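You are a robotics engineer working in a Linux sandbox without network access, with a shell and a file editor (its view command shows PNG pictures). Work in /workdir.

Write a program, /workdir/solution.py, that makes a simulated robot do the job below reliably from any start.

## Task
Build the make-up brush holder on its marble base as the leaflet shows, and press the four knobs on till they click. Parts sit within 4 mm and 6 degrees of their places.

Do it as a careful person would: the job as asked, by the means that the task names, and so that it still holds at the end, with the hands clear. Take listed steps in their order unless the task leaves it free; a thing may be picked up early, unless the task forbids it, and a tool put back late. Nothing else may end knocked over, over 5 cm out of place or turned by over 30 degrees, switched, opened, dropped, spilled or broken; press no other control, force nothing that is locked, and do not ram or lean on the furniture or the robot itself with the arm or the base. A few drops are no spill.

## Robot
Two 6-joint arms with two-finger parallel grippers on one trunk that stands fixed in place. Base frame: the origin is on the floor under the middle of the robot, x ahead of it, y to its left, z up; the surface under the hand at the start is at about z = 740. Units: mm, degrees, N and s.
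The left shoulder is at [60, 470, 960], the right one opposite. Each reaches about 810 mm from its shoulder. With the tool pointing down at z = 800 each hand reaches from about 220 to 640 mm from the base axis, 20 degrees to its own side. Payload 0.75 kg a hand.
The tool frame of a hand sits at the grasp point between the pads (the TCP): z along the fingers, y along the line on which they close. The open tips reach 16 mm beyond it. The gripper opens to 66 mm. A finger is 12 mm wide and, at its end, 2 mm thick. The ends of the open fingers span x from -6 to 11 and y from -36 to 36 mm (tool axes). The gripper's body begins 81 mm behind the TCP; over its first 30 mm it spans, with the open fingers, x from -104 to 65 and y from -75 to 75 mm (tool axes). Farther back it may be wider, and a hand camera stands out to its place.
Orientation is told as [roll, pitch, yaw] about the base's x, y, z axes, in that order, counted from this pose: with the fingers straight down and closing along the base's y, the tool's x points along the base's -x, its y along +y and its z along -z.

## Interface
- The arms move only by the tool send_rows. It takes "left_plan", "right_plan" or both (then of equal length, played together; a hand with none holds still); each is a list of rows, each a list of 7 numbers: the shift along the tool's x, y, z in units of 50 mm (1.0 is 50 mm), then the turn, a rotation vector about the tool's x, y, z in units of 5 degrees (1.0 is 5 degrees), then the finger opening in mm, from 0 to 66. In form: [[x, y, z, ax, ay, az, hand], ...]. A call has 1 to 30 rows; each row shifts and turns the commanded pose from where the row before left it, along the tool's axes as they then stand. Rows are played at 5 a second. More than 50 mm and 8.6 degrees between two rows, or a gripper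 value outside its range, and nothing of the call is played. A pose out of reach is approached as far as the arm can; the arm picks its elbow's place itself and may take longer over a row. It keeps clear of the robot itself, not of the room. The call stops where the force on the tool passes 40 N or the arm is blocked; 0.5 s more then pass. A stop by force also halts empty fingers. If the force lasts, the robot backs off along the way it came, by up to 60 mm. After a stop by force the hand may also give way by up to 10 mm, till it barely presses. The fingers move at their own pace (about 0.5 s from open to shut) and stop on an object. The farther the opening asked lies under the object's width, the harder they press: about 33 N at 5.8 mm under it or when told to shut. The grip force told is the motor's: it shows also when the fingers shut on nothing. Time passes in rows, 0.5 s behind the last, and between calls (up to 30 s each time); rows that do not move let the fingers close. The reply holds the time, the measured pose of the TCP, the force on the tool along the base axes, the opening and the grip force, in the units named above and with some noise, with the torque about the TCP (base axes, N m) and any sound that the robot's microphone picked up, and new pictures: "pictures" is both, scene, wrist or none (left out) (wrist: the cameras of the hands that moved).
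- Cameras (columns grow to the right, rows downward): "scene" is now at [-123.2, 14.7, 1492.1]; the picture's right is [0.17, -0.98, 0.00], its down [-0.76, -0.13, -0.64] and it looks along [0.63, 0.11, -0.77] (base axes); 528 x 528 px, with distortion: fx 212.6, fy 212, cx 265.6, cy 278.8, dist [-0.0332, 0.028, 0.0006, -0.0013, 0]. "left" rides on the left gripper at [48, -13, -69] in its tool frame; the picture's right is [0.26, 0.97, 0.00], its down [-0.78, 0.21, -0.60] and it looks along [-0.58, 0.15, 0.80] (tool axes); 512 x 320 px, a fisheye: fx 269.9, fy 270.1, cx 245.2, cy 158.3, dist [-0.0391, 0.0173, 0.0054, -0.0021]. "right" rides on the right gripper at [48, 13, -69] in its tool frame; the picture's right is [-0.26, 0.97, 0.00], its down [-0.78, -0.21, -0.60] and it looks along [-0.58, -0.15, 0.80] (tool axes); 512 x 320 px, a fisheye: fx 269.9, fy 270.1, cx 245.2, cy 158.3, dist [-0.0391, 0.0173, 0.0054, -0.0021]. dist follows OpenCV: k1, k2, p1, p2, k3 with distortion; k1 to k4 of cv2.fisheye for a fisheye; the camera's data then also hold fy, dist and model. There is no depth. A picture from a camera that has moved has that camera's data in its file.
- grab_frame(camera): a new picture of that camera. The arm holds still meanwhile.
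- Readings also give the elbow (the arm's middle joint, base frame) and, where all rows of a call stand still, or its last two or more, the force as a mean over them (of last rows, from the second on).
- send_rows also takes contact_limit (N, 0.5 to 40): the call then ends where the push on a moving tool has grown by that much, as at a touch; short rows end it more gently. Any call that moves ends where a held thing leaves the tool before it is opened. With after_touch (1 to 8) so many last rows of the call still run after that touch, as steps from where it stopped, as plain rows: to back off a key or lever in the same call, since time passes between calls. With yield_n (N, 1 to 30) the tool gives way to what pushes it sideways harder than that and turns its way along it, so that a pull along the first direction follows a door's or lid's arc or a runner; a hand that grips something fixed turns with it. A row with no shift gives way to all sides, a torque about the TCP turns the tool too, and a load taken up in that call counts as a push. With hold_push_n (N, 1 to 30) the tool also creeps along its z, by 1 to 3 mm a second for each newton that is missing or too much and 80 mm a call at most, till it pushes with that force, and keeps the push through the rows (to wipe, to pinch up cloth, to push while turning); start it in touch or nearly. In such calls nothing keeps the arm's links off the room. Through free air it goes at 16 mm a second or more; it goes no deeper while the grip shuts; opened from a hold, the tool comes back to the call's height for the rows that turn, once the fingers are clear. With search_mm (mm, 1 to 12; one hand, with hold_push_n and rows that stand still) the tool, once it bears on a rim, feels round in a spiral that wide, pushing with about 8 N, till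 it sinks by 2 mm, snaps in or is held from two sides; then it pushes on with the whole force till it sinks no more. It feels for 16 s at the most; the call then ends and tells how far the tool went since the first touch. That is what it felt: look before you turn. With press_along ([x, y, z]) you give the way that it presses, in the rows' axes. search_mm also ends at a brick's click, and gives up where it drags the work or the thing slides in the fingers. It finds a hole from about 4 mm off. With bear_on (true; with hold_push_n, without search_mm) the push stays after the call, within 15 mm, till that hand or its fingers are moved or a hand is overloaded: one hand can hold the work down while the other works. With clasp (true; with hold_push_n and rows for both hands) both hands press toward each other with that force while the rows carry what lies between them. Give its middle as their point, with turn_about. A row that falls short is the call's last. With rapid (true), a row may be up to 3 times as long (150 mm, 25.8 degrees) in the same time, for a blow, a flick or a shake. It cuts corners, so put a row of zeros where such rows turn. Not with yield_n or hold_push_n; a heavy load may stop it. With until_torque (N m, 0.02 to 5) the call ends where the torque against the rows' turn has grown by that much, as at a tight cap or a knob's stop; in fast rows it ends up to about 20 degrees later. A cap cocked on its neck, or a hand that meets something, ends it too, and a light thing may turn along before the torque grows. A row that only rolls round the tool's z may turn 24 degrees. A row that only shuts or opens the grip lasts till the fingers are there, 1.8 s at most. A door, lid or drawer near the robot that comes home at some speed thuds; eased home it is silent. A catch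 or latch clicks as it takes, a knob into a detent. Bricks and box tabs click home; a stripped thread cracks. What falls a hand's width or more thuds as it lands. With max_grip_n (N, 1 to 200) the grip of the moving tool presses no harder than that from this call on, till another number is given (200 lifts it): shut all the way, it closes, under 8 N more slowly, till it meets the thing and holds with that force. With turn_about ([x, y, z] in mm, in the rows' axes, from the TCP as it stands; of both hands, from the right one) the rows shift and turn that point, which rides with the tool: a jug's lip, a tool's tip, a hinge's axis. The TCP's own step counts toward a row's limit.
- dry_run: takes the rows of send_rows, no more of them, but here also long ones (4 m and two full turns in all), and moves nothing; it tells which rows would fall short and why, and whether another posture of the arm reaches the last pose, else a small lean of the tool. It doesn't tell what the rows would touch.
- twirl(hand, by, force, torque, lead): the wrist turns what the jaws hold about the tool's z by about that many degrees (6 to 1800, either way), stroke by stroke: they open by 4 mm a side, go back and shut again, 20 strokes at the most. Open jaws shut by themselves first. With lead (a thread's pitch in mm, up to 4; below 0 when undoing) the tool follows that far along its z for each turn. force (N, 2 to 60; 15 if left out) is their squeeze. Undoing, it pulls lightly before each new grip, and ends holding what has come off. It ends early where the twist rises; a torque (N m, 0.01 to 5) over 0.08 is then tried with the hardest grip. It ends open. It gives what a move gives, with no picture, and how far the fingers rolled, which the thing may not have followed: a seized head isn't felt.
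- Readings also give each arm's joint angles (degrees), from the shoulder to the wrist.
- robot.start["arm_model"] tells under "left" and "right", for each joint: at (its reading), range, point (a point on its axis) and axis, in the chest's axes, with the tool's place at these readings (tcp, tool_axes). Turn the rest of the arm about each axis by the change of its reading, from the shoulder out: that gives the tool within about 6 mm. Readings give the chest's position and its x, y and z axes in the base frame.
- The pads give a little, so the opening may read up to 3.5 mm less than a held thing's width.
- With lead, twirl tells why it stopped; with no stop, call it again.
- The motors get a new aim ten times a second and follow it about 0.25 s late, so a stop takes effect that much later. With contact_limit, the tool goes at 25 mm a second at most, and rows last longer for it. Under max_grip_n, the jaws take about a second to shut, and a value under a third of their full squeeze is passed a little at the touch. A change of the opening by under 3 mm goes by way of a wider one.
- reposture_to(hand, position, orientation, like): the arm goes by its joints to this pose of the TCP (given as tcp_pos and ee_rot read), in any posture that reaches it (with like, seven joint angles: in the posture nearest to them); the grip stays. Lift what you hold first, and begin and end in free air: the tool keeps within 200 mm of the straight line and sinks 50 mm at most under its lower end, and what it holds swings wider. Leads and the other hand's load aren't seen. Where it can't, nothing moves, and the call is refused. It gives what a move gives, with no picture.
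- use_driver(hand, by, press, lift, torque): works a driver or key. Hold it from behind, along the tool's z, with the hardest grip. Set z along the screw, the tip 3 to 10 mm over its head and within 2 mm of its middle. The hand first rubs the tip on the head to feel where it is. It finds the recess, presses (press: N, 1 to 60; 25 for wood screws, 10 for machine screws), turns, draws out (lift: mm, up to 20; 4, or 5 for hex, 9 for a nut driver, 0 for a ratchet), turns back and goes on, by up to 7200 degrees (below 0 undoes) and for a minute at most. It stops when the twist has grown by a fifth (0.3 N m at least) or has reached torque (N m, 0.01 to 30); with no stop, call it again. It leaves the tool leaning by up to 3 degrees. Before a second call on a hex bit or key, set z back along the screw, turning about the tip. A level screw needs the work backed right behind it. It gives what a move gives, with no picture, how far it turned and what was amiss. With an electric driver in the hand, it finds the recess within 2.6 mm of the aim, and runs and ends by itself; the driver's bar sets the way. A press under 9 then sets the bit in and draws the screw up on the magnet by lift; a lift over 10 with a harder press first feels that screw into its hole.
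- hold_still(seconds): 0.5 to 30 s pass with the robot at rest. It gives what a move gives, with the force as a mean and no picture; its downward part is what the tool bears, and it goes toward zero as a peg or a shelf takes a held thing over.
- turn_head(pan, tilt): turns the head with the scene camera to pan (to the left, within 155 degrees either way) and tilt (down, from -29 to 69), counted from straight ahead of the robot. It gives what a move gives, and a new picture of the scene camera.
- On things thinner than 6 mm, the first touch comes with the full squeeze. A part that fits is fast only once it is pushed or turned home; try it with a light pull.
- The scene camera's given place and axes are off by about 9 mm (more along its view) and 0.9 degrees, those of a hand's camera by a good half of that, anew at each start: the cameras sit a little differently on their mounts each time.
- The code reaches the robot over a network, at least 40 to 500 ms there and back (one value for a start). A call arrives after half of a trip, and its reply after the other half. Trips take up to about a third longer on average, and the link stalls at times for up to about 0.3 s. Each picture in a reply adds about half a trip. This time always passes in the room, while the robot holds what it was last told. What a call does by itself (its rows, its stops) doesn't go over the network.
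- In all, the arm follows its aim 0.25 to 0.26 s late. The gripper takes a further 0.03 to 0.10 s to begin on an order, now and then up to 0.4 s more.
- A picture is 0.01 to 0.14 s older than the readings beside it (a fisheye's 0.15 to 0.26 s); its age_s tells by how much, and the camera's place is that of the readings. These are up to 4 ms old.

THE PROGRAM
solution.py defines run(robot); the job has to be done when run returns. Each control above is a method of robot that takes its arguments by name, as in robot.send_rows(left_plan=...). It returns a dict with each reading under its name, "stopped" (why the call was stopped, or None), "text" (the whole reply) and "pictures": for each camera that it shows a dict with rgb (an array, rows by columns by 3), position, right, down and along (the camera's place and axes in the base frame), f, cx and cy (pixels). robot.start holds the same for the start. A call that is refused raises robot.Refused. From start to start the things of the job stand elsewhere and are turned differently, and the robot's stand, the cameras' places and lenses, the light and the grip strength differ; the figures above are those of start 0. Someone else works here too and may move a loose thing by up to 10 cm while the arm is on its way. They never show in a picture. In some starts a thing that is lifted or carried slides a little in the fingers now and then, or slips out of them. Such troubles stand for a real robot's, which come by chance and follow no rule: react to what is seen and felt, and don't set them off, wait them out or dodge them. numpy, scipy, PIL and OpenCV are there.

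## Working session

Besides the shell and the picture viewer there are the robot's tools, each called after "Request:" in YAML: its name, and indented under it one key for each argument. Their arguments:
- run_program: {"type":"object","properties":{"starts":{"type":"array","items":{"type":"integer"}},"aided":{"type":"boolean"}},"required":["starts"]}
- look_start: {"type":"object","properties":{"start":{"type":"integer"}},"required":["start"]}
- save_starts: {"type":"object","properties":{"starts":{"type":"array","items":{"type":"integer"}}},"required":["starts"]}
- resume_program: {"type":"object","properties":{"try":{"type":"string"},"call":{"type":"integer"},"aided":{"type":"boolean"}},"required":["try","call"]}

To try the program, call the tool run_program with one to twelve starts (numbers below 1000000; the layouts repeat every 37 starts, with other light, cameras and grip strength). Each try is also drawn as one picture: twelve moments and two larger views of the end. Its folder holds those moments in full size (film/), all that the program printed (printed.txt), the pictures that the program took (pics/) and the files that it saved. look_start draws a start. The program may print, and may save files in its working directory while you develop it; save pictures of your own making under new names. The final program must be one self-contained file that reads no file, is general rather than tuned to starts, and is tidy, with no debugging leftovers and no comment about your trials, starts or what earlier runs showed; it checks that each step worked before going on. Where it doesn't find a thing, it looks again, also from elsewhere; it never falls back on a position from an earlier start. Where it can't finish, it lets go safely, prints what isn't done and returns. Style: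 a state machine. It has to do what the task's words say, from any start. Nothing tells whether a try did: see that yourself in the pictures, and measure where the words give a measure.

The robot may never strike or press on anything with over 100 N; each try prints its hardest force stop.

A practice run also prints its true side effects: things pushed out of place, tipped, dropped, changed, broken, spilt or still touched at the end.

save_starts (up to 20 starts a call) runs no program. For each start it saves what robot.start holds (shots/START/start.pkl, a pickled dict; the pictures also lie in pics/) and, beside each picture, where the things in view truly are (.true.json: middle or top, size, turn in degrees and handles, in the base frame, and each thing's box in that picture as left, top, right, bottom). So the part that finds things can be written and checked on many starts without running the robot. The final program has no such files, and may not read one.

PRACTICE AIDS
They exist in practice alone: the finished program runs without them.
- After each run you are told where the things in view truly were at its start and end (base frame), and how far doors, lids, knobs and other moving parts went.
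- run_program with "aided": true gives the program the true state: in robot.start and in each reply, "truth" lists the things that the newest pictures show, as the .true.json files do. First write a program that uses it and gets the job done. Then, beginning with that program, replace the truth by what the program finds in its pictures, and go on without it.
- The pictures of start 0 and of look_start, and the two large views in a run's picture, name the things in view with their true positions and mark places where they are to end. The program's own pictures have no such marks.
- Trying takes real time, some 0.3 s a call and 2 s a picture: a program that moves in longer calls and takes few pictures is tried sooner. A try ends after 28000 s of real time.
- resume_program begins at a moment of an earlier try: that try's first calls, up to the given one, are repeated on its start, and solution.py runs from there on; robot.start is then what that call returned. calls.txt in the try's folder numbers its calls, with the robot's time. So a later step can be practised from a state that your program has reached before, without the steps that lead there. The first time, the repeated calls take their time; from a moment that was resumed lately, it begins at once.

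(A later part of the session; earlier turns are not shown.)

```bash
cd /workdir; cat src/h_job.py
```

```text
# ---------------------------------------------------------------- where the base should stand

def strain(rig, places):
    """How hard the arms find it to reach all seats of a base at these places (x, y, yaw)."""
    nearest_socket = places[:, 0] - PITCH * (abs(np.cos(places[:, 2] * RAD)) + abs(np.sin(places[:, 2] * RAD)))
    terms = [np.maximum(216 - nearest_socket, 0) / 7]
    for hand, askew_cost, limit, scale in ((rig.left, -0.8, 490, 25), (rig.right, 1.1, 610, 40)):
        x, y = (places[:, :2] - hand.chain.shoulder[:2]).T
        askew = abs(wrap(places[:, 2] - np.degrees(np.arctan2(y, x)), 90))
        terms.append(np.maximum(np.hypot(x, y) + askew_cost * askew - limit, 0) / scale)
    return np.linalg.norm(terms, axis=0)


def inset_in(outline, points):
    """How far the points lie inside a convex outline that runs anticlockwise."""
    along = unit(np.roll(outline, -1, 0) - outline)
    inward = np.c_[-along[:, 1], along[:, 0]]
    return (points @ inward.T - (outline * inward).sum(1)).min(-1)


def off_path(points, start, ends):
    """The distances of points from the lines that lead from a start to each end."""
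    way = ends - start
    t = np.clip((points - start) @ way.T / (np.square(way).sum(1) + 1e-9), 0, 1)
    return np.linalg.norm(points[:, None] - start - t[..., None] * way, axis=-1)


def plan_slide(rig, base, goal):
    """The hand and the grasp, on a free socket's wall, with which the base can be slid to the goal."""
    things, options = rig.obstacles(base), []
    path = [base.pose(), *between(base.pose(), goal, 50, 15)]
    for hand, (cost, grasp) in itertools.product(rig.hands, BASE.grasps):
        spare = min(15, *(ease(hand, T @ grasp) for T in path))
        trailing = norm((path[0] @ grasp)[:2, 3] - goal[:2, 3]) - norm(path[0][:2, 3] - goal[:2, 3])
        if spare > 1:
            options.append((cost - spare + 0.15 * trailing, len(options), hand, grasp))
    for _, _, hand, grasp in sorted(options)[:20]:
        if min(room(backed(T @ grasp, back), 18, things) for T in path for back in (0, 40)) > 4:
            return hand, grasp
    return None


def clear_slide(base, goal, things):
    """Whether the base can slide to the goal without coming near the things."""
    rim = square(BASE_HALF, -12, np.linspace(-60, 45, 8))
    needed = min(10.0, clearance(apply(base.pose(), rim), things) - 1)
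    return all(clearance(apply(T, rim), things, 12) >= needed for T in between(base.pose(), goal, 20, 7)[::-1])


def shoves(rig, base):
    """Ways of pushing the base a little: hand, its pose in the base's frame and goal; best first."""
    fitted = [thing for thing in rig.obstacles() if thing.parent is base]
    things, options = [thing for thing in rig.obstacles(base) if thing not in fitted], []
    for yaw, distance in itertools.product(QUARTERS, (45, 75, 105)):
        goal = base.pose() @ frame(yaw=yaw) @ frame((distance, 0, 0)) @ frame(yaw=-yaw)
        cost = strain(rig, np.array([[*goal[:2, 3], yaw_of(goal)]]))[0] ** 2 + distance / 100
        options += [(cost, yaw, goal)] * clear_slide(base, goal, things)
    for _, yaw, goal in sorted(options, key=lambda option: option[0]):
        for tilt, hand in itertools.product((32, 39, 25, 46), rig.hands):
            touch = frame(yaw=yaw) @ pinch((-BASE_HALF - 5, 0, -8), 0, tilt)
            first = base.pose() @ before_touch(touch)
            path = [backed(first, 50), first, *between(first, goal @ touch, 40, 15)]
            if (min(ease(hand, T) for T in path) > 2 and min(room(T, 50, things) for T in path) > 1
                    and room(base.pose() @ touch, 50, fitted) > 1):
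                yield hand, touch, goal
                break


def before_touch(touch):
    return shifted(touch, 14 * unit(touch[:3, 3] * (1, 1, 0)))


def base_goals(rig, base, table, knobs):
    """Poses to which the base can be slid, better than its own and best first, with the knobs in the way."""
    here = np.r_[base.place()[:2], yaw_of(base.pose())]
    yaws = here[2] + np.arange(-28, 29, 7)
    places = np.array(list(itertools.product(range(250, 560, 10), range(-30, 230, 10), yaws)))
    spots = np.reshape([knob.place()[:2] for knob in knobs], (-1, 2))
    in_way = off_path(spots, here[:2], places[:, :2]) < 105
    cost = (strain(rig, places) ** 2 + np.linalg.norm(places[:, :2] - here[:2], axis=1) / 300
            + abs(places[:, 2] - here[2]) / 100 + 0.5 * in_way.sum(0))
    slight = (np.linalg.norm(places[:, :2] - here[:2], axis=1) < 25) & (abs(places[:, 2] - here[2]) < 12)
    cost[slight | (inset_in(table, places[:, :2]) < 72)] = np.inf
    fixtures = [thing for thing in rig.obstacles() if not isinstance(thing, Part)]
    for k in np.argsort(cost)[:(cost < 0.8 * strain(rig, here[None])[0] ** 2 - 0.2).sum()]:
        goal = frame((*places[k, :2], base.place()[2]), yaw=places[k, 2])
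        if clear_slide(base, goal, fixtures):
            yield goal, [knob for knob, near in zip(knobs, in_way[:, k]) if near]


# ---------------------------------------------------------------- the job

ORDER = [WHITE, TEAL] + [POST] * 4 + [PANE] * 4 + [FRAME] + [KNOB] * 4
# Where the hands look from: x, y, heading and tilt.
SURVEY = [("left", 280, 330, 0, 0), ("left", 280, 110, 0, 0), ("right", 280, -330, 0, 0), ("right", 280, -110, 0, 0),
          ("right", 280, -70, 0, -12), ("right", 420, -130, 50, 0), ("right", 430, -240, 0, 0),
          ("right", 390, -430, 20, 0), ("right", 280, -280, -20, -15), ("left", 280, 110, -10, -15),
          ("left", 420, 130, -50, 0), ("left", 430, 240, 0, 0), ("left", 390, 430, -20, 0)]


class Build:
    """The job as a state machine: each state is a method that returns the next state."""

    MOST_ATTEMPTS, MOST_SETBACKS = 14, 7

    def __init__(self, robot):
        self.rig = rig = Rig(robot)
        self.base, self.leaflet = Part(rig, BASE), rig.add("leaflet", leaflet_shape())
        self.rack, self.board = rig.add("rack", RACK), rig.add("board", BOARD)
        self.parts = [Part(rig, kind) for kind in ORDER]
        for slot, plate in enumerate(self.of(TEAL) + self.of(WHITE) + self.of(PANE)):
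            plate.put(self.rack, frame((0, 40 * slot, 13)), [1.2, 0.7, 0.3, 1.5, 0.1, 0.5])
        for y, post in zip((84, 28, -28, -84), self.of(POST)):
            post.put(self.board, frame((0, y, 12)), [0.4, 0.4, 0.3, 0.3, 0.3, 1.0])
        self.of(FRAME)[0].put(self.board, frame((-100, 55, 21)), [1.0, 1.0, 0.3, 0.1, 0.1, 1.0])
        self.table, self.leaflet_score, self.misses, self.vain_eyes = np.zeros((0, 2)), 0.5, [], []
        self.part = self.hand = self.fitter = self.trouble = self.last_seen = None
        self.shifts = self.setbacks = 0

    def run(self):
        state = self.wake
        while state:
            try:
                state = state()
            except (Trouble, self.rig.robot.Refused) as trouble:
                self.trouble, self.setbacks = trouble, self.setbacks + 1
                if state == self.finish:
                    state = self.report
                elif state == self.give_up:
                    state = self.finish
                else:
                    state = self.recover if self.setbacks <= self.MOST_SETBACKS else self.give_up

    # What is known

    def of(self, kind):
        return [part for part in self.parts if part.kind is kind]

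    def built(self, kind):
        return [part for part in self.of(kind) if part.seat is not None]

    def loose(self, kind):
        return [part for part in self.of(kind) if part.seat is None and part.found()]

    def due(self):
        """The sort of part that the leaflet asks for next."""
        return next((part.kind for part in self.parts if part.seat is None), None)

    def members(self, holder):
        return [part for part in self.parts if part.parent is holder and part.placed]

    def vacancy(self, kind, hand):
        """The next seat for a part (as poses in the base's frame), its mates and the points to watch."""
        posts = self.built(POST)
        if kind is WHITE:
            return [frame(-GROOVE_DEPTH * UP, yaw=yaw) for yaw in QUARTERS], [], [(-37, 0, 6), (37, 0, 6), (0, 0, 40)]
        if kind is TEAL:
            white, = self.built(WHITE)
            return [white.seat @ frame(yaw=yaw) for yaw in (90, 270)], [white], [(0, 0, z) for z in (6, 40, 80)]
        if kind is FRAME:
            return [frame(POST_TOP * UP, yaw=yaw) for yaw in QUARTERS], posts, square(PITCH, 18, (PITCH,))
        free = [place for place in square(PITCH, 0, (0 if kind is PANE else PITCH,))
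                if all(norm(part.seat[:2, 3] - place[:2]) > 9 for part in self.built(kind))]
        place = max(free, key=lambda place: norm(apply(self.base.pose(), place) - hand.chain.shoulder))
        if kind is POST:
            return [frame(place - SOCKET_DEPTH * UP, yaw=yaw) for yaw in QUARTERS], [], [(0, 0, 13), (0, 0, 32)]
        if kind is PANE:
            mates = [post for post in posts if norm(post.seat[:2, 3] - place[:2]) < 50]
            return [frame(place, yaw=bearing(place) + yaw) for yaw in (90, 270)], mates, [(-38, 0, 85), (38, 0, 85)]
        top = place + (POST_TOP + FRAME_HEIGHT + 1) * UP
        return [frame(top, yaw=yaw) for yaw in range(0, 360, 20)], self.built(FRAME), [(0, 0, 8), (0, 0, 25)]

    # Looking round

    def take_in(self, hand):
        """Notes all that the hand's camera shows of the table and of the things not yet found."""
        if not hand.calibrated:
            self.rig.calibrate(hand)
        view, = self.rig.look(hand)
        colours = Colours(view, self.rig.woods)
        for holder in (self.base, self.board, self.rack):
            edged = [body for body in (holder, *self.members(holder)) if len(body.shape.rows)]
            if edged and holder.placed:
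                view.fit(edged, need=0.45, least=12)
            elif edged:
                locate(colours, holder, self.members(holder), BASE_HEIGHT * (holder is self.base))
        dots = self.leaflet.shape.dots + (0, 0, TABLE_Z, 0, 0)
        for place in colours.spot(dots, lambda places: abs(places[:, 2]) < 50, self.leaflet_score)[:1]:
            self.leaflet.put(None, frame((*place[:2], TABLE_Z), yaw=place[2]), np.zeros(6))
            self.leaflet_score = colours.score(dots, place[None])[0]
        bare = np.r_[self.table, colours.table()].astype(np.float32)
        self.table = cv2.convexHull(bare)[:, 0].astype(float) if len(bare) else self.table
        self.note_knobs(colours)

    def note_knobs(self, colours):
        """Notes the loose knobs in a picture, passing over what other things and earlier misses account for."""
        taken, eye = [knob for knob in self.of(KNOB) if knob.parent is not None], colours.view.camera.place()
        holders = [holder for holder in (self.board, self.rack) if holder.placed]
        fitted = np.reshape([knob.centre() for knob in taken], (-1, 3))
        for xy in colours.knobs(KNOB.shape):
            place = np.array([*xy, TABLE_Z + 9 * (clearance(np.array([(*xy, TABLE_Z + 4)]), holders) < 0)])
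            top = place[None] + 14 * UP
            others = [thing for thing in self.rig.obstacles() if thing not in self.of(KNOB) or thing in taken]
            if blocked(eye, top, others)[0] or (off_path(fitted, eye, top) < 18).any():
                continue
            free = [knob for knob in self.of(KNOB) if knob not in taken]
            apart = [norm(knob.place() - place) if knob.placed else 32 for knob in free]
            if free and min(apart) <= 32 and sum(norm(miss - place) < 14 for miss in self.misses) < 2:
                taken.append(free[int(np.argmin(apart))])
                taken[-1].put(None, frame(place), [8, 8, 0.5, 0, 0, 0])
                taken[-1].studies = 0

    def missing(self):
        """What has to be found before the job can go on."""
        wanted = [self.base] + [part for part in self.parts if part.seat is None and part.kind is not KNOB]
        return [part for part in wanted if not part.found()] or (self.due() is KNOB and not self.loose(KNOB))

    def unclicked(self):
        """Whether a knob on its pin has not been heard to click, or has been heard to leave its catch."""
        return self.rig.sounds.count("snap") - self.rig.sounds.count("pop") < len(self.built(KNOB))

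    def on_table(self, points, inset):
        """Which points lie well inside the table. The floor may look like it, so they keep near the parts' holders."""
        sides = [apply(holder.pose(), corners_of(*holder.shape.span()))[:, 1] for holder in (self.board, self.rack)]
        between_holders = (points[:, 1] > np.min(sides) - 70) & (points[:, 1] < np.max(sides))
        return between_holders & (inset_in(self.table, points) > inset)

    def nearest_hand(self, place):
        empty = [hand for hand in self.rig.hands if not hand.load]
        return min(empty, key=lambda hand: norm(hand.chain.shoulder - place))

    def refind(self, thing):
        """Looks down on the place of a thing that may have been moved. False if it is not found."""
        place, yaw, members = thing.place(), yaw_of(thing.pose()), self.members(thing)
        hand = self.nearest_hand(place)
        give_way(self.rig.other(hand))
        middle = np.mean([body.place() for body in members or [thing]], 0) + 20 * UP
        go_look(hand, middle, 300, 58, merit=away_from(self.vain_eyes))
        colours = Colours(self.rig.look(hand)[0], self.rig.woods)

        def near(places):
            return (np.linalg.norm(places[:, :2] - place[:2], axis=1) < 170) & (abs(wrap(places[:, 2] - yaw)) < 44)

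        if thing in self.of(KNOB):
            thing.placed = False
            self.note_knobs(colours)
            return thing.placed
        found = locate(colours, thing, members, BASE_HEIGHT * (thing is self.base), near)
        self.vain_eyes = [] if found else self.vain_eyes + [hand.camera.place()]
        if thing is self.base:
            self.note_knobs(colours)
        return found

    def shoot_round(self, centre, distance):
        """Views of a place from three sides."""
        hand, shots = self.nearest_hand(centre), []
        give_way(self.rig.other(hand))
        for stand in self.rig.stands:
            go_look(hand, centre, distance, 55, merit=away_from([shot.view.camera.place() for shot in shots]))
            shots.append(self.rig.shoot(hand, stand))
        return shots

    # The states

    def wake(self):
        for hand in self.rig.hands:
            hand.jump(rest_pose(hand))
        return self.survey

    def survey(self):
        """Looks over the table, from further places while something is missing, and from new ones after a setback."""
        aside = 30 * np.sin(2.4 * self.setbacks)
        for number, (side, x, y, heading, tilt) in enumerate(SURVEY):
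            if not self.missing() and (self.part or number > 3 and len(self.loose(KNOB)) == 4):
                break
            hand = getattr(self.rig, side)
            hand.opening = 66.0
            give_way(self.rig.other(hand))
            travel(hand, frame((x, y + aside, TABLE_Z + 280), hand_axes(heading + aside / 3, tilt)))
< truncated lines 282-311 >
... make_way(hand, *(T @ grasp for T in between(base.pose(), goal, 50, 15)))
        reach_for(hand, base, grasp, 18.0, 15)
        close_on(hand, base)
        base.join(hand.tool)
        hand.glide(goal @ inverse(base.local), step=7, free=False)
        self.leave_base()
        base.placed = self.refind(base)

    def graspable(self, part, goal):
        """Whether a hand could take the part if the base stood at the goal."""
        before, self.base.local = self.base.local, goal
        found = any(next(grips(hand, part), None) for hand in self.rig.hands)
        self.base.local = before
        return found

    def shove(self):
        """Pushes the base, low down and with both fingertips, away from a part that leaves the hands no room."""
        rig, base = self.rig, self.base
        for hand, touch, goal in shoves(rig, base):
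            if self.on_table(goal[None, :2, 3], 72)[0] and self.graspable(self.part, goal):
                way = goal[:3, 3] - base.place()
                make_way(hand, backed(base.pose() @ touch, 60), base.pose() @ touch, goal @ touch)
                self.hand, hand.opening = hand, 50.0
                travel(hand, backed(base.pose() @ before_touch(touch), 50))
                confirm_base(rig.look(hand), base)
                hand.glide(base.pose() @ before_touch(touch), step=8)
                hand.settle(base.pose() @ before_touch(touch), slack=(2.5, 1.5), tries=3)
                hand.glide(shifted(base.pose() @ touch, way), step=6, push=3 * unit(way), free=False)
                base.local = shifted(base.pose(), (hand.pose() - base.pose() @ touch)[:3, 3] * (1, 1, 0))
                self.leave_base()
                self.refind(base)
                self.misses = []
                return self.survey
        raise Trouble(f"there is no room to take the {self.part.name}")

    def leave_base(self):
        T = self.base.pose()
        self.base.put(None, frame((*T[:2, 3], TABLE_Z + BASE_HEIGHT), yaw=yaw_of(T)), [5, 5, 0.4, 0.15, 0.15, 6])
        let_go(self.hand)

    def free_spots(self, part, goal):
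        """Spots of bare table in easy reach that lie off the base's way to the goal, best first.

        A part that is due may have to change hands, so both arms should reach it.
        """
        rig, spots = self.rig, TABLE_CELLS[::2, ::2].reshape(-1, 3)
        size = norm(np.subtract(*part.shape.span())) / 2
        spots = spots[self.on_table(spots[:, :2], size + 18)
                      & (off_path(spots[:, :2], self.base.place()[:2], goal[None, :2, 3])[:, 0] > size + 133)]
        reach = np.array([np.linalg.norm((spots - hand.chain.shoulder)[:, :2], axis=1) for hand in rig.hands])
        cost = (np.maximum(abs(reach.min(0) - 470) - 80, 0) + 0.25 * np.linalg.norm(spots - part.place(), axis=1)
                + 0.5 * reach.max(0) * (part.kind is self.due()))
        wanted = max(42, size + 12)
        free = [spot for spot in spots[np.argsort(cost)] if clearance(spot[None], rig.obstacles(part), 100) > wanted]
        return distinct(np.reshape(free, (-1, 3)), 45.0, 30)

    def handy(self, part, T):
        """Whether the part could be taken to its seat from this pose."""
        before = part.parent, part.local
        part.parent, part.local = None, T
        grasp = self.best_plan(part)[3]
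        part.parent, part.local = before
        return grasp is not None

    def restage(self, part, goal):
        """Moves a part to a free spot of the table, where it is out of the way and easier to take."""
        options = {hand: list(grips(hand, part)) for hand in self.rig.hands}
        self.part, self.hand, self.fitter, self.last_seen = part, None, None, part.centre()
        for spot in self.free_spots(part, goal):
            for poses in stages(part, spot):
                plans = [(*plan_move(hand, part, poses, options[hand]), hand) for hand in options]
                _, grasp, index, hand = max(plans, key=lambda plan: plan[0])
                if grasp is not None and (part.kind is not self.due() or self.handy(part, poses[index])):
                    self.hand = hand
                    pick(hand, part, grasp)
                    return set_down(hand, poses[index])
        raise Trouble(f"the {part.name} or its seat is out of reach")

    def best_plan(self, part):
        """The score, hand and grasp that suit the part and its seat best, and what is known of that seat."""
        plans = []
        for hand in self.rig.hands:
            seats, mates, sights = self.vacancy(part.kind, hand)
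            score, grasp, index = plan_move(hand, part, [self.base.pose() @ seat for seat in seats])
            plans.append((score, part, hand, grasp, seats[index or 0], mates, sights))
        return max(plans, key=lambda plan: plan[0])

    def fetch(self):
        """Picks up a part of the sort that is due: one that is astray first, and of the knobs the hardest to reach."""
        kind, self.fitter = self.due(), None
        if self.unclicked():
            return self.press_again
        if kind is None:
            return self.finish
        parts = sorted(self.loose(kind), key=lambda part: (part.parent is not None, -lean_of(part.pose()) // 20))
        plans = map(self.best_plan, parts)
        if kind is KNOB:
            plan = min(plans, key=lambda plan: plan[0])
        else:
            plan = next((plan for plan in plans if plan[3] is not None), None)
        if plan is None or plan[3] is None:
            self.part, self.setbacks = plan[1] if plan else parts[0], self.setbacks + 1
            self.hand, self.last_seen = None, self.part.centre()
            if self.setbacks in range(3, self.MOST_SETBACKS) and not self.graspable(self.part, self.base.pose()):
                return self.shove
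            self.restage(self.part, self.base.pose())
            return self.fetch if self.setbacks <= self.MOST_SETBACKS else self.give_up
        _, self.part, self.hand, grasp, *target = plan
        self.last_seen = self.part.centre()
        pick(self.hand, self.part, grasp)
        self.fitter = Fitter(self.hand, self.base, *target)
        self.fitter.watch()
        return self.carry

    def carry(self):
        f = self.fitter
        for height in [None] if f.engaged() else f.stops():
            if height:
                travel(f.hand, f.above(height))
            if norm(f.watcher.camera.place() - f.lookout) > 40:  # it has had to give way
                f.watch()
            f.look(slide=2.0)
        return self.seat

    def seat(self):
        """Makes one attempt to seat the part and looks at what came of it; now and then from a new side."""
        f = self.fitter
        if f.attempts >= (4 if f.kind is KNOB else self.MOST_ATTEMPTS):
            self.trouble, self.setbacks = f"the {f.kind.name} would not go in", self.setbacks + 1
            if f.kind is not KNOB or self.setbacks > self.MOST_SETBACKS:
                return self.give_up
            self.put_back()
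            return self.study
        f.attempts += 1
        home = ROUTINES[f.kind](f, f.attempts - 1)
        f.look(slide=0.8)
        if f.kind is KNOB and f.clicked() or f.seated() and (home or f.kind not in (WHITE, KNOB)):
            return self.release
        return self.seat if f.attempts % 3 else self.change_view

    def change_view(self):
        f = self.fitter
        f.shunned = [*f.shunned[-1:], f.lookout]
        f.watch()
        return self.carry

    def release(self):
        f = self.fitter
        resting = f.seat @ lean_white(f) if f.kind is WHITE else f.seat
        f.part.seat = f.seat
        f.part.put(self.base, resting, SEAT_DOUBTS.get(f.kind, LEAN_DOUBTS)[0 if f.kind is WHITE else -1])
        let_go(f.hand)
        return self.check

    def check(self):
        """Sees that the part has stayed in its seat."""
        f = self.fitter
        f.hand.grip(66.0, 2)
        views = self.rig.look(f.watcher, f.hand)
        confirm_base(views, self.base)
        if confirm_seated(views, f.part) is False:
            raise Gone(f.part)
        if f.kind is TEAL and confirm_seated(views, f.mates[0]) is False:
            self.part, self.last_seen = f.mates[0], f.mates[0].centre()
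            raise Gone(self.part)
        self.setbacks, self.fitter = 0, None
        return self.survey

    def recover(self):
        """After a setback: keeps what is still held, and has the things concerned found again."""
        hand, part, trouble = self.hand, self.part, self.trouble
        load = hand.load if hand else None
        if load is self.base:
            self.leave_base()
        elif load and hand.holds(load.kind):
            return self.carry_on
        elif load:
            self.last_seen = part.centre()
            part.go_back()
            if part.kind is KNOB:
                part.put(None, frame((*self.last_seen[:2], TABLE_Z)), np.zeros(6))
            let_go(hand)
        for hand in self.rig.hands:
            if room(hand.pose(), hand.width, self.rig.obstacles()) < 15:
                let_go(hand)
        self.fitter = None
        if isinstance(trouble, Gone) and trouble.thing is self.base or part is self.base:
            self.base.placed = self.refind(self.base)
        elif part is None:
            pass
        elif part.kind is KNOB:
            return self.study if isinstance(trouble, Unclear) else self.seek_knob(dropped=bool(load))
        elif load or part.parent not in (self.board, self.rack) or self.setbacks > 1 or not self.refind(part.parent):
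            return self.search
        return self.survey

    def carry_on(self):
        """Goes on with the part that is still in the fingers."""
        if self.fitter is None:
            self.put_back()
            return self.survey
        if isinstance(self.trouble, Gone) and self.trouble.thing is self.base:
            self.refind(self.base)
        return self.change_view

    def seek_knob(self, dropped):
        """Looks for a knob anew, unless it is on its pin. A place that has failed twice is passed over for a while."""
        knob = self.part
        if knob.seat is not None and self.unclicked() and isinstance(self.trouble, Gone):
            knob.seat = None
            knob.put(None, frame((*knob.place()[:2], TABLE_Z)), np.zeros(6))
        if knob.seat is not None:
            return self.survey
        self.misses += [] if dropped else [knob.place()]
        return self.study if self.refind(knob) and dropped else self.survey

    def study(self):
        """Looks at a knob from three sides to tell whether it stands, or how it lies."""
        knob, place = self.part, self.part.place()
        shots = self.shoot_round(knob.centre(), 120)
        guesses = [guess(knob, KNOB_DOUBT, frame(knob.centre()))] + knob_guesses(knob)
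        found = confirm([shot.view for shot in shots], knob, guesses, enough=1.0, bias=0.0)
        knob.placed, knob.studies = bool(found) and any(shot.shows(knob) for shot in shots), knob.studies + 1
        self.misses += [] if knob.placed else [place]
        return self.survey

    def press_again(self):
        """Takes hold of the seated knobs in turn, the last one first, and presses them till the click is heard."""
        for knob in sorted(self.built(KNOB), key=lambda knob: knob is not self.part):
            plans = [(*plan_move(hand, knob, [knob.pose()]), hand) for hand in self.rig.hands]
            _, grasp, _, hand = max(plans, key=lambda plan: plan[0])
            if self.unclicked() and grasp is not None:
                self.part, self.hand, knob.studies = knob, hand, 2
                reach_for(hand, knob, shifted(grasp, 3 * UP), KNOB.opening, 28)
                hand.grip(0, 3)
                for force in (3, 8, 15):
                    if self.unclicked():
                        hand.glide(shifted(hand.pose(), -4 * UP), push=-force * UP, free=False)
                hand.opening = KNOB.opening
                let_go(hand)
        if self.unclicked():
            raise Trouble("a knob would not click")
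        return self.survey

    def search(self):
        """Finds a part that has gone missing, and any of its neighbours that it has upset."""
        lost, centre = self.part, np.array([*self.last_seen[:2], TABLE_Z + 40])
        shots = self.shoot_round(centre, 240 if self.setbacks % 2 else 320)
        views = [shot.view for shot in shots]
        near = [part for part in self.parts if part.seat is None and part.kind is not KNOB and part is not lost
                and part.placed and norm(part.centre() - centre) < 190]
        for part in near:
            part.placed = confirm(views, part, [guess(part, doubt) for doubt in LEAN_DOUBTS], need=0.36) is not False
        if lost.placed:
            found = confirm(views, lost, [guess(lost, doubt) for doubt in LEAN_DOUBTS], need=0.48)
            lost.placed = bool(found) and False not in [shot.shows(lost) for shot in shots]
        seat, lost.seat = lost.seat, lost.seat if lost.placed else None
        for part in sorted([lost] + near, key=lambda part: part.kind is not FRAME):
            if not part.placed:
                part.placed = Hunt(shots, part, self.rig.obstacles()).find(centre, 200) or part is not lost
        if not lost.placed and lost.origin is None and lost.parent is not None:  # its holder may have been mistaken
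            lost.placed, lost.parent.placed = True, False
        elif not lost.placed:
            raise Trouble(f"the {lost.name} was not found")
        if seat is not None and at_seat(lost.kind, inverse(self.base.pose() @ seat) @ lost.pose()):
            lost.seat = seat
            lost.put(self.base, seat, LEAN_DOUBTS[-1])
        return self.survey

    def put_back(self):
        holder, local = self.part.origin
        f = self.fitter
        if f and f.engaged():
            f.lift(f.kind.entry + 12)
            if f.height() < f.kind.entry + 2:
                raise Trouble(f"the {f.kind.name} is stuck")
        self.fitter = None
        set_down(self.hand, local if holder is None else holder.pose() @ local)
        if holder is not None:
            self.part.go_back()

    def give_up(self):
        """Puts a part that is still held back where it came from."""
        if self.hand and self.hand.load is self.base:
            self.leave_base()
        elif self.hand and self.hand.load:
            self.put_back()
        return self.finish

    def finish(self):
        for hand in self.rig.hands:
            if hand.load:
                let_go(hand)
        for hand in self.rig.hands:
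            hand.opening = 66.0
            travel(hand, rest_pose(hand))
        return self.report

    def report(self):
        left = [part.name for part in self.parts if part.seat is None]
        left += ["a knob's click"] * self.unclicked()
        print(f"Not done ({self.trouble}): " + ", ".join(left) if left else "The holder is built.")


def run(robot):
    Build(robot).run()
```

```bash
cd /workdir; cat src/d_hand.py src/e_plan.py
```

```text
# ---------------------------------------------------------------- the arms

class Trouble(Exception):
    """A step did not work."""


class Gone(Trouble):
    """A thing does not show where it should."""

    def __init__(self, thing):
        super().__init__(f"the {thing.name} is not where it should be")
        self.thing = thing


class Unclear(Trouble):
    """A knob does not look as it should; it may lie on its side."""


def between(A, B, step, angle):
    """Evenly spaced poses from A (left out) to B."""
    v = gap(A, B)
    count = int(max(1, np.ceil(norm(v[:3]) / step), np.ceil(norm(v[3:]) / angle)))
    return [nudged(A, v * k / count) for k in range(1, count + 1)]


class Hand:
    """One arm: its estimated true pose, and moves that allow for its sag and friction."""

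    MOUNTS = {"left": frame([48, -13, -69], turn([-31.14, -23.97, 72.46])),
              "right": frame([48, 13, -69], turn([-25.67, -33.36, 100.8]))}
    MOUNT_SIGMAS = [2.7, 2.7, 7.0, 0.3, 0.35, 0.3]
    PLAY = [0.45, 0.45, 0.5, 0.12, 0.12, 0.08]
    STIFFNESS = np.array([50, 265, 227, 10, 37, 10]) * RAD

    def __init__(self, rig, side):
        self.rig, self.side, self.sign = rig, side, 1 if side == "left" else -1
        shoulder = np.array(rig.robot.start["chest position"]) + (60, 470 * self.sign, 0)
        self.chain = Chain(rig.belief, shoulder)
        self.tool, self.camera = Body(rig.belief, "tool"), Body(rig.belief, "camera")
        self.tool.put(self.chain, np.eye(4), self.PLAY)
        self.camera.put(self.tool, self.MOUNTS[side], self.MOUNT_SIGMAS)
        self.reading = self.aim = read_pose(rig.robot.start, side)
        self.opening, self.load, self.fell_short, self.calibrated = 66.0, None, False, False
        self.read(rig.robot.start)

    def read(self, reply):
        reading = read_pose(reply, self.side)
        moved = gap(self.reading, reading)
        self.tool.fade(np.exp(-norm(moved[:3]) / 150 - norm(moved[3:]) / 30 - 0.002), self.PLAY)
        self.reading, self.chain.q = reading, self.chain.solve(reading)
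        self.width = reply[self.side + "_width"]

    def pose(self):
        return self.tool.pose()

    def angles(self, T):
        """What the joints read when the tool truly stands at T."""
        q = self.chain.solve(T @ inverse(self.tool.local))
        return q - self.chain.error(q)

    def aim_for(self, q, step, push):
        """The command that brings the joints, by the given step, to q and pushes there with a force."""
        loads = self.chain.loads(q)
        sag = np.array([0, 0.15 * loads[0], 0.1 * loads[1], 0, 0, 0])
        friction = np.array([0.08, 0.11 * abs(loads[0]), 0.45, 0.12, 0.15, 0.18])
        torque = push @ self.chain.jacobian(q, self.chain.forward(q)[:3, 3])[:3] / RAD / 1000
        strain = torque / self.STIFFNESS
        return self.chain.forward(q - sag + np.tanh((step + strain) / 0.08) * friction + strain)

    def rows_to(self, aim):
        rows = []
        for T in between(self.aim, aim, 45.0, 8.0):
            v = gap(self.aim, T).reshape(2, 3) @ self.aim[:3, :3]
            rows.append([*(v[0] / 50).tolist(), *(v[1] / 5).tolist(), float(self.opening)])
            self.aim = T
        return rows

    def send(self, rows, **options):
        for first in range(0, len(rows), 30):
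            plan = {self.side + "_plan": rows[first:first + 30]}
            reply = self.rig.call("send_rows", pictures="none", **plan, **options)
            if reply["stopped"]:
                self.aim = self.reading
                raise Trouble(f"the {self.side} arm was stopped: {reply['stopped']}")
            self.fell_short |= "out of reach" in reply["text"]
            if self.load and not self.holds(self.load.kind):
                raise Trouble(f"the {self.load.name} slipped")

    def holds(self, kind):
        return abs(self.width - kind.width) < (1.2 if kind.width < 5 else 2.5)

    def rows_for(self, angles, push):
        rows, last = [], self.chain.q
        for q, force in zip(angles, np.broadcast_to(push, (len(angles), 3))):
            rows += self.rows_to(self.aim_for(q, q - last, force))
            last = q
        return rows

    def can_play(self, angles):
        """Asks the robot whether the way is clear of its own body."""
        aim = self.aim
        rows = self.rows_for(angles[::-1][::1 + len(angles) // 14][::-1], np.zeros(3))
        self.aim = aim
        return "every row is in reach" in self.rig.robot.dry_run(**{self.side + "_plan": rows[:30]})["text"]

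    def play(self, angles, push=(0, 0, 0), free=True):
        """Takes the joints through the given readings, one a row; in free air it learns from the miss."""
        self.fell_short = False
        self.send(self.rows_for(angles, push))
        miss = self.chain.q - angles[-1]
        if self.fell_short:
            self.aim = self.aim_for(self.chain.q, np.zeros(6), np.asarray(push))
        elif free:
            gain = np.clip(abs(miss).max() / 1.5, 0.35, 0.9)
            self.aim = self.chain.forward(self.chain.solve(self.aim) + gain * miss)

    def glide(self, *poses, step=15.0, **options):
        """Moves in straight lines through true poses."""
        path = [self.pose()]
        for T in poses:
            path += between(path[-1], T, step, step / 3)
        self.play([self.angles(T) for T in path[1:]], **options)

    def settle(self, goal, tip=(0, 0, 0), slack=(0.7, 1.5), tries=6):
        """Corrects until a point of the tool is at its place, sideways and in height."""
        for _ in range(tries):
            miss = apply(goal, tip) - apply(self.pose(), tip)
            if norm(miss[:2]) < slack[0] and abs(miss[2]) < slack[1] and norm(gap(self.pose(), goal)[3:]) < 0.7:
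                return
            self.glide(goal)

    def grip(self, opening, rows=2):
        self.opening = opening
        self.send([[0.0] * 6 + [float(opening)]] * rows)

    def jump(self, T):
        """Goes to a pose in free air by the robot's own planner, which also fixes the command."""
        angles = Rotation.from_matrix(T[:3, :3] @ DOWN).as_euler("xyz", degrees=True)
        self.rig.call("reposture_to", hand=self.side, position=T[:3, 3].tolist(), orientation=angles.tolist())
        self.aim = T


class Rig:
    """The robot with its cameras, and the things that it knows of."""

    def __init__(self, robot):
        self.robot, self.belief, self.things, self.sounds, self.woods = robot, Belief(), [], "", {}
        self.left, self.right = self.hands = Hand(self, "left"), Hand(self, "right")
        self.stands = [Body(self.belief, "stand") for _ in range(3)]
        self.deck = self.add("deck", DECK)
        self.deck.put(None, np.eye(4), np.zeros(6))

    def call(self, name, **arguments):
        reply = getattr(self.robot, name)(**arguments)
        for hand in self.hands:
            hand.read(reply)
        self.sounds += f" {reply.get('heard') or ''}"
        return reply

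    def other(self, hand):
        return self.right if hand is self.left else self.left

    def add(self, name, shape):
        self.things.append(Body(self.belief, name, shape))
        return self.things[-1]

    def obstacles(self, *but):
        return [thing for thing in self.things if thing.found() and thing not in but]

    def hulls(self, viewer=None, fingers=True):
        hulls = []
        for hand in self.hands:
            own = hand is viewer
            pieces = list(BODY_HULLS[:3] if own else BODY_HULLS)
            pieces += finger_hulls(hand.width) if fingers or not own else []
            hulls += [apply(hand.pose(), piece) for piece in pieces]
        return hulls

    def pictures(self, *hands):
        plans = {hand.side + "_plan": [[0.0] * 6 + [float(hand.opening)]] for hand in hands}
        pictures = self.call("send_rows", pictures="wrist", **plans)["pictures"]
        return [pictures[hand.side] for hand in hands]

    def look(self, *hands):
        """The views from the hands' cameras, taken at rest."""
        pictures = self.pictures(*hands)
        return [View(pic, hand.camera, self.obstacles(), self.hulls(hand)) for hand, pic in zip(hands, pictures)]

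    def shoot(self, hand, stand):
        """The colours of a view whose camera stays behind on a stand when the hand moves on."""
        shot = Colours(self.look(hand)[0], self.woods)
        stand.put(hand.camera, np.eye(4), np.zeros(6))
        stand.join(None)
        shot.view.camera = stand
        return shot

    def calibrate(self, hand):
        """Finds how the camera sits on its mount from the outline of the fingers at three openings."""
        shots, results = [], []
        for opening in (34.0, 50.0, 66.0):
            hand.grip(opening, 3)
            view = View(*self.pictures(hand), hand.camera, [], self.hulls(hand, fingers=False))
            shots.append((view, fingers_shape(hand.width)))
        start = self.belief.save()
        for first, shift in itertools.product(range(len(shots)), (0, -9, 9)):
            self.belief.restore(start)
            hand.camera.local = hand.camera.local @ raised(shift)
            for view, hand.tool.shape in shots[first:] + shots[:first]:
                view.fit([hand.tool])
            results.append((np.mean([view.support for view, _ in shots]) - abs(shift) / 900, self.belief.save()))
        support, best = max(results, key=lambda result: result[0])
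        hand.calibrated = support > 0.72
        self.belief.restore(best if hand.calibrated else start)
        hand.camera.loosen([0.2, 0.2, 0.2, 0, 0, 0])


# ---------------------------------------------------------------- finding room for the arms

def cloud_of(hulls, spacing):
    """Points spread over the edges and diagonals of convex pieces."""
    points = [np.linspace(a, b, int(norm(b - a) / spacing) + 2)
              for hull in map(np.array, hulls) for k, a in enumerate(hull) for b in hull[:k]]
    points = np.concatenate(points)
    return points[np.unique(np.round(points / (0.7 * spacing)), axis=0, return_index=True)[1]]


def skin_of(box, margin, spacing):
    """Points spread over the faces of a box that has been widened by a margin."""
    low, high = np.min(box, 0) - margin, np.max(box, 0) + margin
    ticks = [np.linspace(a, b, int((b - a) / spacing) + 2) for a, b in zip(low, high)]
    grid = np.array(list(itertools.product(*ticks)))
    return grid[((grid == low) | (grid == high)).any(1)]


BODY_CLOUD = np.concatenate([skin_of(box, 7.0, 18.0) for box in BODY_HULLS])
FINGER_CLOUD = np.r_[cloud_of(FINGER_HULLS[:1], 7.0), cloud_of(FINGER_HULLS[1:], 16.0)]


def hand_cloud(width):
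    finger = FINGER_CLOUD + (0, width / 2, 0)
    return np.r_[finger, finger * (1, -1, 1), BODY_CLOUD]


def clearance(points, things, enough=40.0):
    """The least distance from the points to the things."""
    least = enough
    for thing in things:
        T, boxes = thing.pose(), np.array(thing.shape.boxes, float)
        span = apply(T, corners_of(*thing.shape.span()))
        near = points[((points > span.min(0) - least) & (points < span.max(0) + least)).all(1)]
        if len(near):
            P = apply(inverse(T), near)
            outside = np.maximum(boxes[:, None, 0] - P, P - boxes[:, None, 1])
            depth = np.minimum(outside.max(-1), 0)
            least = min(least, (np.linalg.norm(np.maximum(outside, 0), axis=-1) + depth).min())
    return least


def arm_spheres(hand, T):
    """Centres and radii of balls that hold the forearm and the hand."""
    _, joints, _ = hand.chain.walk(hand.chain.solve(T))
    on_hand = np.array([(0, 0, -160, 42), (0, 0, -110, 45), (0, -50, -95, 36), (0, 50, -95, 36), (-72, 0, -108, 48),
                        (45, 0, -78, 38), (0, -30, -50, 38), (0, 30, -50, 38), (0, -22, -5, 26), (0, 22, -5, 26)])
    forearm = np.c_[np.linspace(joints[2], joints[3], 7), np.full(7, 50.0)]
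    return np.r_[forearm, np.c_[apply(T, on_hand[:, :3]), on_hand[:, 3]]]


def arm_gap(first, second):
    apart = np.linalg.norm(first[:, None, :3] - second[None, :, :3], axis=-1)
    return (apart - first[:, None, 3] - second[None, :, 3]).min()


def ease(hand, T):
    """How many degrees the arm has to spare at this pose; below 0 it is out of reach."""
    q = hand.angles(T)
    return min((q - hand.chain.LOWEST).min(), (hand.chain.HIGHEST - q).min())


def room(T, width, things, load=None):
    """The clearance that a hand, and its load, have at this pose."""
    points = hand_cloud(width)
    if load is not None:
        points = np.r_[points, apply(load.local, load.shape.cloud())]
    points = apply(T, points)
    return min(clearance(points, things), points[:, 2].min() - TABLE_Z + 4)


# Rise, pull towards the shoulder, and the share of the way at each end that does nothing else.
DETOURS = ((0, 0, 0), (40, 0, 0), (40, 0, 0.2), (40, 50, 0), (90, 0, 0), (90, 0, 0.25), (90, 50, 0), (130, 0, 0.25),
           (90, 110, 0), (150, 60, 0), (150, 30, 0.25), (150, 130, 0), (180, 70, 0.25), (220, 160, 0), (230, 110, 0.25))


def route(hand, goal):
    """Joint readings that lead to a true pose, over or round what is in the way; None if there are none."""
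    rig, chain = hand.rig, hand.chain
    other, things = rig.other(hand), rig.obstacles(hand.load)
    spheres = arm_spheres(other, other.pose())
    if arm_gap(arm_spheres(hand, goal), spheres) < 0:
        return None
    start, end = chain.q, hand.angles(goal)
    count = max(2, norm(gap(hand.pose(), goal)[:3]) / 22, abs(end - start).max() / 6)

    def margin(T):
        return min(room(T, hand.width, things, hand.load), arm_gap(arm_spheres(hand, T), spheres))

    ends = [(T, min(margin(T) - 1, 10)) for T in (hand.pose(), goal)]

    def safe(q, enough):
        T = chain.forward(q + chain.error(q))
        wanted = min(least + 0.25 * norm(gap(E, T) * (1, 1, 0, 2, 2, 2)) for E, least in ends)
        return q[2] > min(22, start[2] - 1) and q[4] > min(8, start[4] - 1) and margin(T) > min(wanted, enough)

    for enough, (rise, pull, wait) in itertools.product((22, 11), DETOURS):
        path = []
        for t in np.linspace(0, 1, int(count / (1 - wait) + norm([rise, pull]) / 14) + 1)[1:]:
            s = np.clip((t - wait) / (1 - 2 * wait), 0, 1)
            T = chain.forward(start + (3 - 2 * s) * s * s * (end - start))
            inward = unit((chain.shoulder - T[:3, 3]) * (1, 1, 0))
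            height = min(1, min(t, 1 - t) / (wait or 0.25))
            path.append(chain.solve(shifted(T, height * rise * UP + height ** 3 * pull * inward)))
            if not safe(path[-1], enough):
                break
        else:
            if hand.can_play(path):
                return path
    return None


def rest_pose(hand):
    return frame(hand.chain.shoulder + (240, -130 * hand.sign, 60), hand_axes(-15 * hand.sign))


def give_way(hand):
    """Draws an empty hand back to its own side. False if it cannot go, or is there already."""
    out = hand.load is None and norm(hand.pose()[:2, 3] - hand.chain.shoulder[:2]) > 300
    path = out and route(hand, rest_pose(hand))
    if path:
        hand.play(path)
    return bool(path)


def travel(hand, goal):
    """Takes the hand through free air to a true pose; the other arm gives way if it has to."""
    path = route(hand, goal) or give_way(hand.rig.other(hand)) and route(hand, goal)
    if not path:
        raise Trouble(f"no free way for the {hand.side} arm")
    hand.play(path)


def sight_pose(hand, target, heading, tilt, distance, off_axis=42.0):
    """The tool's pose from which its camera sees the target between the open fingers."""
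    R, eye = hand_axes(heading, tilt), hand.camera.local[:3, 3]
    line = unit(np.array([-np.sin(off_axis * RAD), -eye[1] / 110, np.cos(off_axis * RAD)]))
    return frame(target - R @ (eye + distance * line), R)


def lookouts(hand, points, distance, pitch, avoid=(), merit=None):
    """Poses from which the hand's camera sees the points, clear of the other arm's poses; best first."""
    rig, target = hand.rig, np.mean(points, 0)
    other, things = rig.other(hand), rig.obstacles(hand.load)
    taken = [arm_spheres(other, T) for T in (other.pose(), *avoid)]
    outward, options = bearing(target - hand.chain.shoulder), []
    for swing in range(-105, 106, 15):
        for steeper in (-10, 0, 10, 20, 32):
            for farther in (0, 30, 70, 120, 200):
                view = 90 - pitch - steeper
                off_axis = min(42.0, max(view + 5, 25))
                T = sight_pose(hand, target, outward + swing, view - off_axis, distance + farther, off_axis)
                eye = (T @ hand.camera.local)[:3, 3]
                score = -abs(steeper) / 20 - farther / 50 - abs(swing) / 200 + (merit(eye) if merit else 0)
                options.append((norm(gap(hand.pose(), T)[:3]) / 400 - score, len(options), T, eye))
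    heapq.heapify(options)
    while options:
        cost, index, T, eye = heapq.heappop(options)
        if eye is None:
            if min(arm_gap(arm_spheres(hand, T), spheres) for spheres in taken) > 25:
                if room(T, 66.0, things, hand.load) > 25:
                    yield T
        elif ease(hand, T) > 3:
            heapq.heappush(options, (cost + 4 * blocked(eye, points, things).mean(), index, T, None))


def away_from(eyes):
    """A merit for lookouts that favours a new side."""
    return lambda eye: min([220] + [norm(eye - other) for other in eyes]) / 60


def go_look(hand, points, distance, pitch, avoid=(), merit=None):
    """Takes the hand, wide open, to where it sees the points."""
    for T in itertools.islice(lookouts(hand, np.reshape(points, (-1, 3)), distance, pitch, avoid, merit), 0, 12, 2):
        if norm(gap(hand.pose(), T)[:3]) < 8 and norm(gap(hand.pose(), T)[3:]) < 3:
            return
        path = route(hand, T)
        if path:
            hand.opening = 66.0
            hand.play(path)
            return
    if not give_way(hand.rig.other(hand)):
        raise Trouble(f"no place from which the {hand.side} hand can look")
    go_look(hand, points, distance, pitch, avoid, merit)


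def make_way(hand, *poses):
    """Draws the other hand back if its arm is too near to these poses."""
    other = hand.rig.other(hand)
    if min(arm_gap(arm_spheres(hand, T), arm_spheres(other, other.pose())) for T in poses) < 25:
        travel(other, rest_pose(other))


def backed(T, distance):
    return T @ raised(-distance)


def let_go(hand, distance=45.0):
    """Takes the strain off the arm, opens the fingers a little and draws them back."""
    hand.load = None
    with contextlib.suppress(Trouble):
        hand.glide(hand.pose(), free=False)
    hand.grip(min(66.0, max(hand.opening, hand.width + 12)))
    hand.glide(backed(hand.pose(), distance), step=7, free=False)
```

```bash
cd /workdir; sed -n 278,315p src/h_job.py; cat dev/build.py; ls dev tmp; cat tmp/s.py; cat tmp/ck.py
```

```text
            hand = getattr(self.rig, side)
            hand.opening = 66.0
            give_way(self.rig.other(hand))
            travel(hand, frame((x, y + aside, TABLE_Z + 280), hand_axes(heading + aside / 3, tilt)))
            self.take_in(hand)
        if self.missing():
            self.misses = []
            raise Trouble("a part was not found")
        return self.place_base if self.shifts < 7 else self.fetch

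    def place_base(self):
        """Slides the base to where both arms reach all of it, unless it stands well enough, and clears its place."""
        rig, base = self.rig, self.base
        goal, plan = base.pose(), None
        knobs = [knob for knob in self.loose(KNOB) if norm((knob.place() - base.place())[:2]) < 118]
        if strain(rig, np.array([[*base.place()[:2], yaw_of(goal)]]))[0] > 0.9:
            for better, in_way in itertools.islice(base_goals(rig, base, self.table, self.loose(KNOB)), 25):
                plan = plan_slide(rig, base, better)
                if plan:
                    goal, knobs = better, in_way
                    break
        if not plan and (not knobs or self.built(WHITE)):
            return self.fetch
        self.shifts += 1
        if knobs:
            self.restage(knobs[0], goal)
        else:
            self.slide_base(*plan, goal)
        return self.survey

    def slide_base(self, hand, grasp, goal):
        base = self.part = self.base
        self.hand = hand
        make_way(hand, *(T @ grasp for T in between(base.pose(), goal, 50, 15)))
        reach_for(hand, base, grasp, 18.0, 15)
        close_on(hand, base)
        base.join(hand.tool)
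        hand.glide(goal @ inverse(base.local), step=7, free=False)
import sys,glob
parts=sorted(glob.glob('/workdir/src/*.py'))
s=''.join(open(p).read() for p in parts)
open('/workdir/dev/core.py','w').write(s)
if len(sys.argv)>1:
    open('/workdir/solution.py','w').write(s+''.join('\n\n'+open(p).read() for p in sys.argv[1:] if p!='final'))
dev:
build.py
core.py
ef.py
fing.py
kin.py
lib0.py
lib1.py
mont.py
plot.py
tw.py
v0.py
view.py

tmp:
a.png
a.txt
b.png
b.txt
basefits.pkl
c.png
cal.pkl
ck.py
common.py
crop.py
dbg.py
e1.py
e10.py
e2.py
e3.py
e4.py
e5.py
e6.py
e60.py
e7.py
e8.py
e9.py
fing.pkl
fr.py
j.py
knobs.npy
lint.py
log.txt
m.jpg
m.png
p1.py
pa.py
pl.py
pm.py
rows.pkl
s.py
sub.py
t1.py
t10.py
t11.py
t12.py
t13.py
t14.py
t15.py
t16.py
t17.py
t2.out
t2.py
t20.py
t21.py
t22.py
t23.py
t24.py
t25.py
t26.py
t27.py
t28.py
t29.py
t3.py
t30.py
t31.py
t32.py
t33.py
t34.py
t35.py
t4.py
t40.py
t41.py
t42.py
t43.py
t5.py
t50.py
t51.py
t52.py
t53.py
t54.py
t55.py
t56.py
t57.py
t6.py
t60.py
t61.py
t62.py
t63.py
t64.py
t65.py
t66.py
t67.py
t68.py
t69.py
t7.py
t70.py
t71.py
t72.py
t73.py
t74.py
t75.py
t76.py
t77.py
t78.py
t79.py
t8.py
t80.py
t9.py
v1.py
v900.jpg
v901.jpg
v902.jpg
x_drop.py
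x_post.py
x_probe.py
x_shove.py
x_unclick.py
z0.png
z00.png
z01.png
z02.png
z1.png
z10.png
z11.png
z12.png
z2.png
z3.png
zl0.png
zl1.png
zl2.png
zr0.png
zr1.png
zr2.png
import sys,re,glob
# one line per run: attempts per part, troubles
for d in sorted(glob.glob('runs/%s_start*'%sys.argv[1]),key=lambda s:int(s.split('start')[1])):
    out=[];last=None
    for l in open(d+'/log.txt'):
        t=re.match(r'\[(\d+) (\d+)s\] (.*)',l)
        if l.startswith('VARIANT'):out.append(l.strip())
        if 'Traceback' in l or 'Error' in l:out.append('CRASH '+l.strip()[:80])
        if not t:continue
        n,s,r=t.groups();o=None
        if r.startswith('== release'):w=r.split();o={'white':'W','teal':'T','post':'P','pink':'p','top':'F','knob':'K'}[w[2]]+w[-1]
        elif r.startswith('TROUBLE'):o='<%s>'%r[17:-2].replace('the ','')[:44]
        elif r.startswith('WEAK'):o='WEAK'
        elif r.startswith('HEARD') and 'snap' not in r:o=r[:60]
        elif r.startswith('slide_base'):o='slide'
        elif r.startswith('restage'):o='mv'
        elif r.startswith('find'):o='hunt'+('' if 'True' in r else '-')
        elif r.startswith('== search'):o='search'
        elif r.startswith('study'):o='study:'+r.split('lean')[1].split()[0]+('' if 'True' in r else '-')
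        elif r.startswith('DROP'):o=r[:20]
        elif r.startswith('END'):o='END %ss'%s
        if o and o==last and o[0] in '<W' and len(o)>3:out[-1]+='+'
        elif o:out.append(o+('@'+n if o[0] in '<H' or o=='WEAK' else ''));last=o
    print(d[5:],' '.join(out))
import sys,os,glob,pickle;sys.path.insert(0,'/workdir')
os.chdir('/workdir/tmp')
import solution as S
from solution import *
class Fake:
    Refused=type('Refused',(Exception,),{})
    def dry_run(self,**k):return {'text':'every row is in reach'}
S.ROBOT[0]=Fake()
def load(run,n):
    fs=sorted(glob.glob(f'/workdir/runs/{run}/ck_*.pkl'));f=[f for f in fs if int(f[-8:-4])<=n][-1]
    b,name=S.restore(f);print(f[-11:],name);return b
import json
def replay(b,run,n):
    """sets the hands' readings to those of call n and returns views of that call's pictures"""
    L={e['n']:e for e in pickle.load(open(f'/workdir/runs/{run}/log.pkl','rb'))}
    for h in b.rig.hands:h.read(L[n]['reply'])
    vs=[];num=sorted({int(os.path.basename(f).split('_')[0]) for f in glob.glob(f'/workdir/runs/{run}/pics/*.png')})[1:]
    n=num[[k for k in L if L[k]['args'].get('pictures')=='wrist'].index(n)]
    for h in b.rig.hands:
        p=f'/workdir/runs/{run}/pics/{n:03d}_{h.side}'
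        if os.path.exists(p+'.png'):
            pic=json.load(open(p+'.json'));pic['rgb']=cv2.imread(p+'.png')[...,::-1].copy()
            v=View(pic,h.camera,b.rig.obstacles(),b.rig.hulls(h));v.nv=900+len(vs);v.who=h.side[0];v.fitted=[];vs.append(v)
    return vs
def zoom(v,body,name,half=40,s=10):
    c=v.pixels(apply(body.pose(),body.shape.cloud().mean(0)));x0,y0=(c-half).astype(int)
    im=np.pad(v.pic['rgb'][...,::-1],((half*2,)*2,(half*2,)*2,(0,0)))[y0+2*half:y0+4*half,x0+2*half:x0+4*half]
    im=cv2.resize(im.copy(),None,fx=s,fy=s,interpolation=cv2.INTER_CUBIC)
    m,share,sl=v.edges([body]);off,mer=v.peaks(m,4,body.shape.faint);uv,n=m[:,:2],m[:,2:4]
    for p,nn,o,m in zip(uv,n,off,mer):
        P=lambda q:tuple(int(a) for a in (q-(x0,y0)+.5)*s)
        cv2.circle(im,P(p),2,(0,255,0),-1)
        for oo,mm in zip(o,m):
            if mm>0.15:cv2.circle(im,P(p+nn*oo),2,(0,0,255) if mm>.5 else (255,0,0),-1)
    cv2.imwrite(name,(255*(im[::-1,::-1]/255.)**.75).astype(np.uint8))
```

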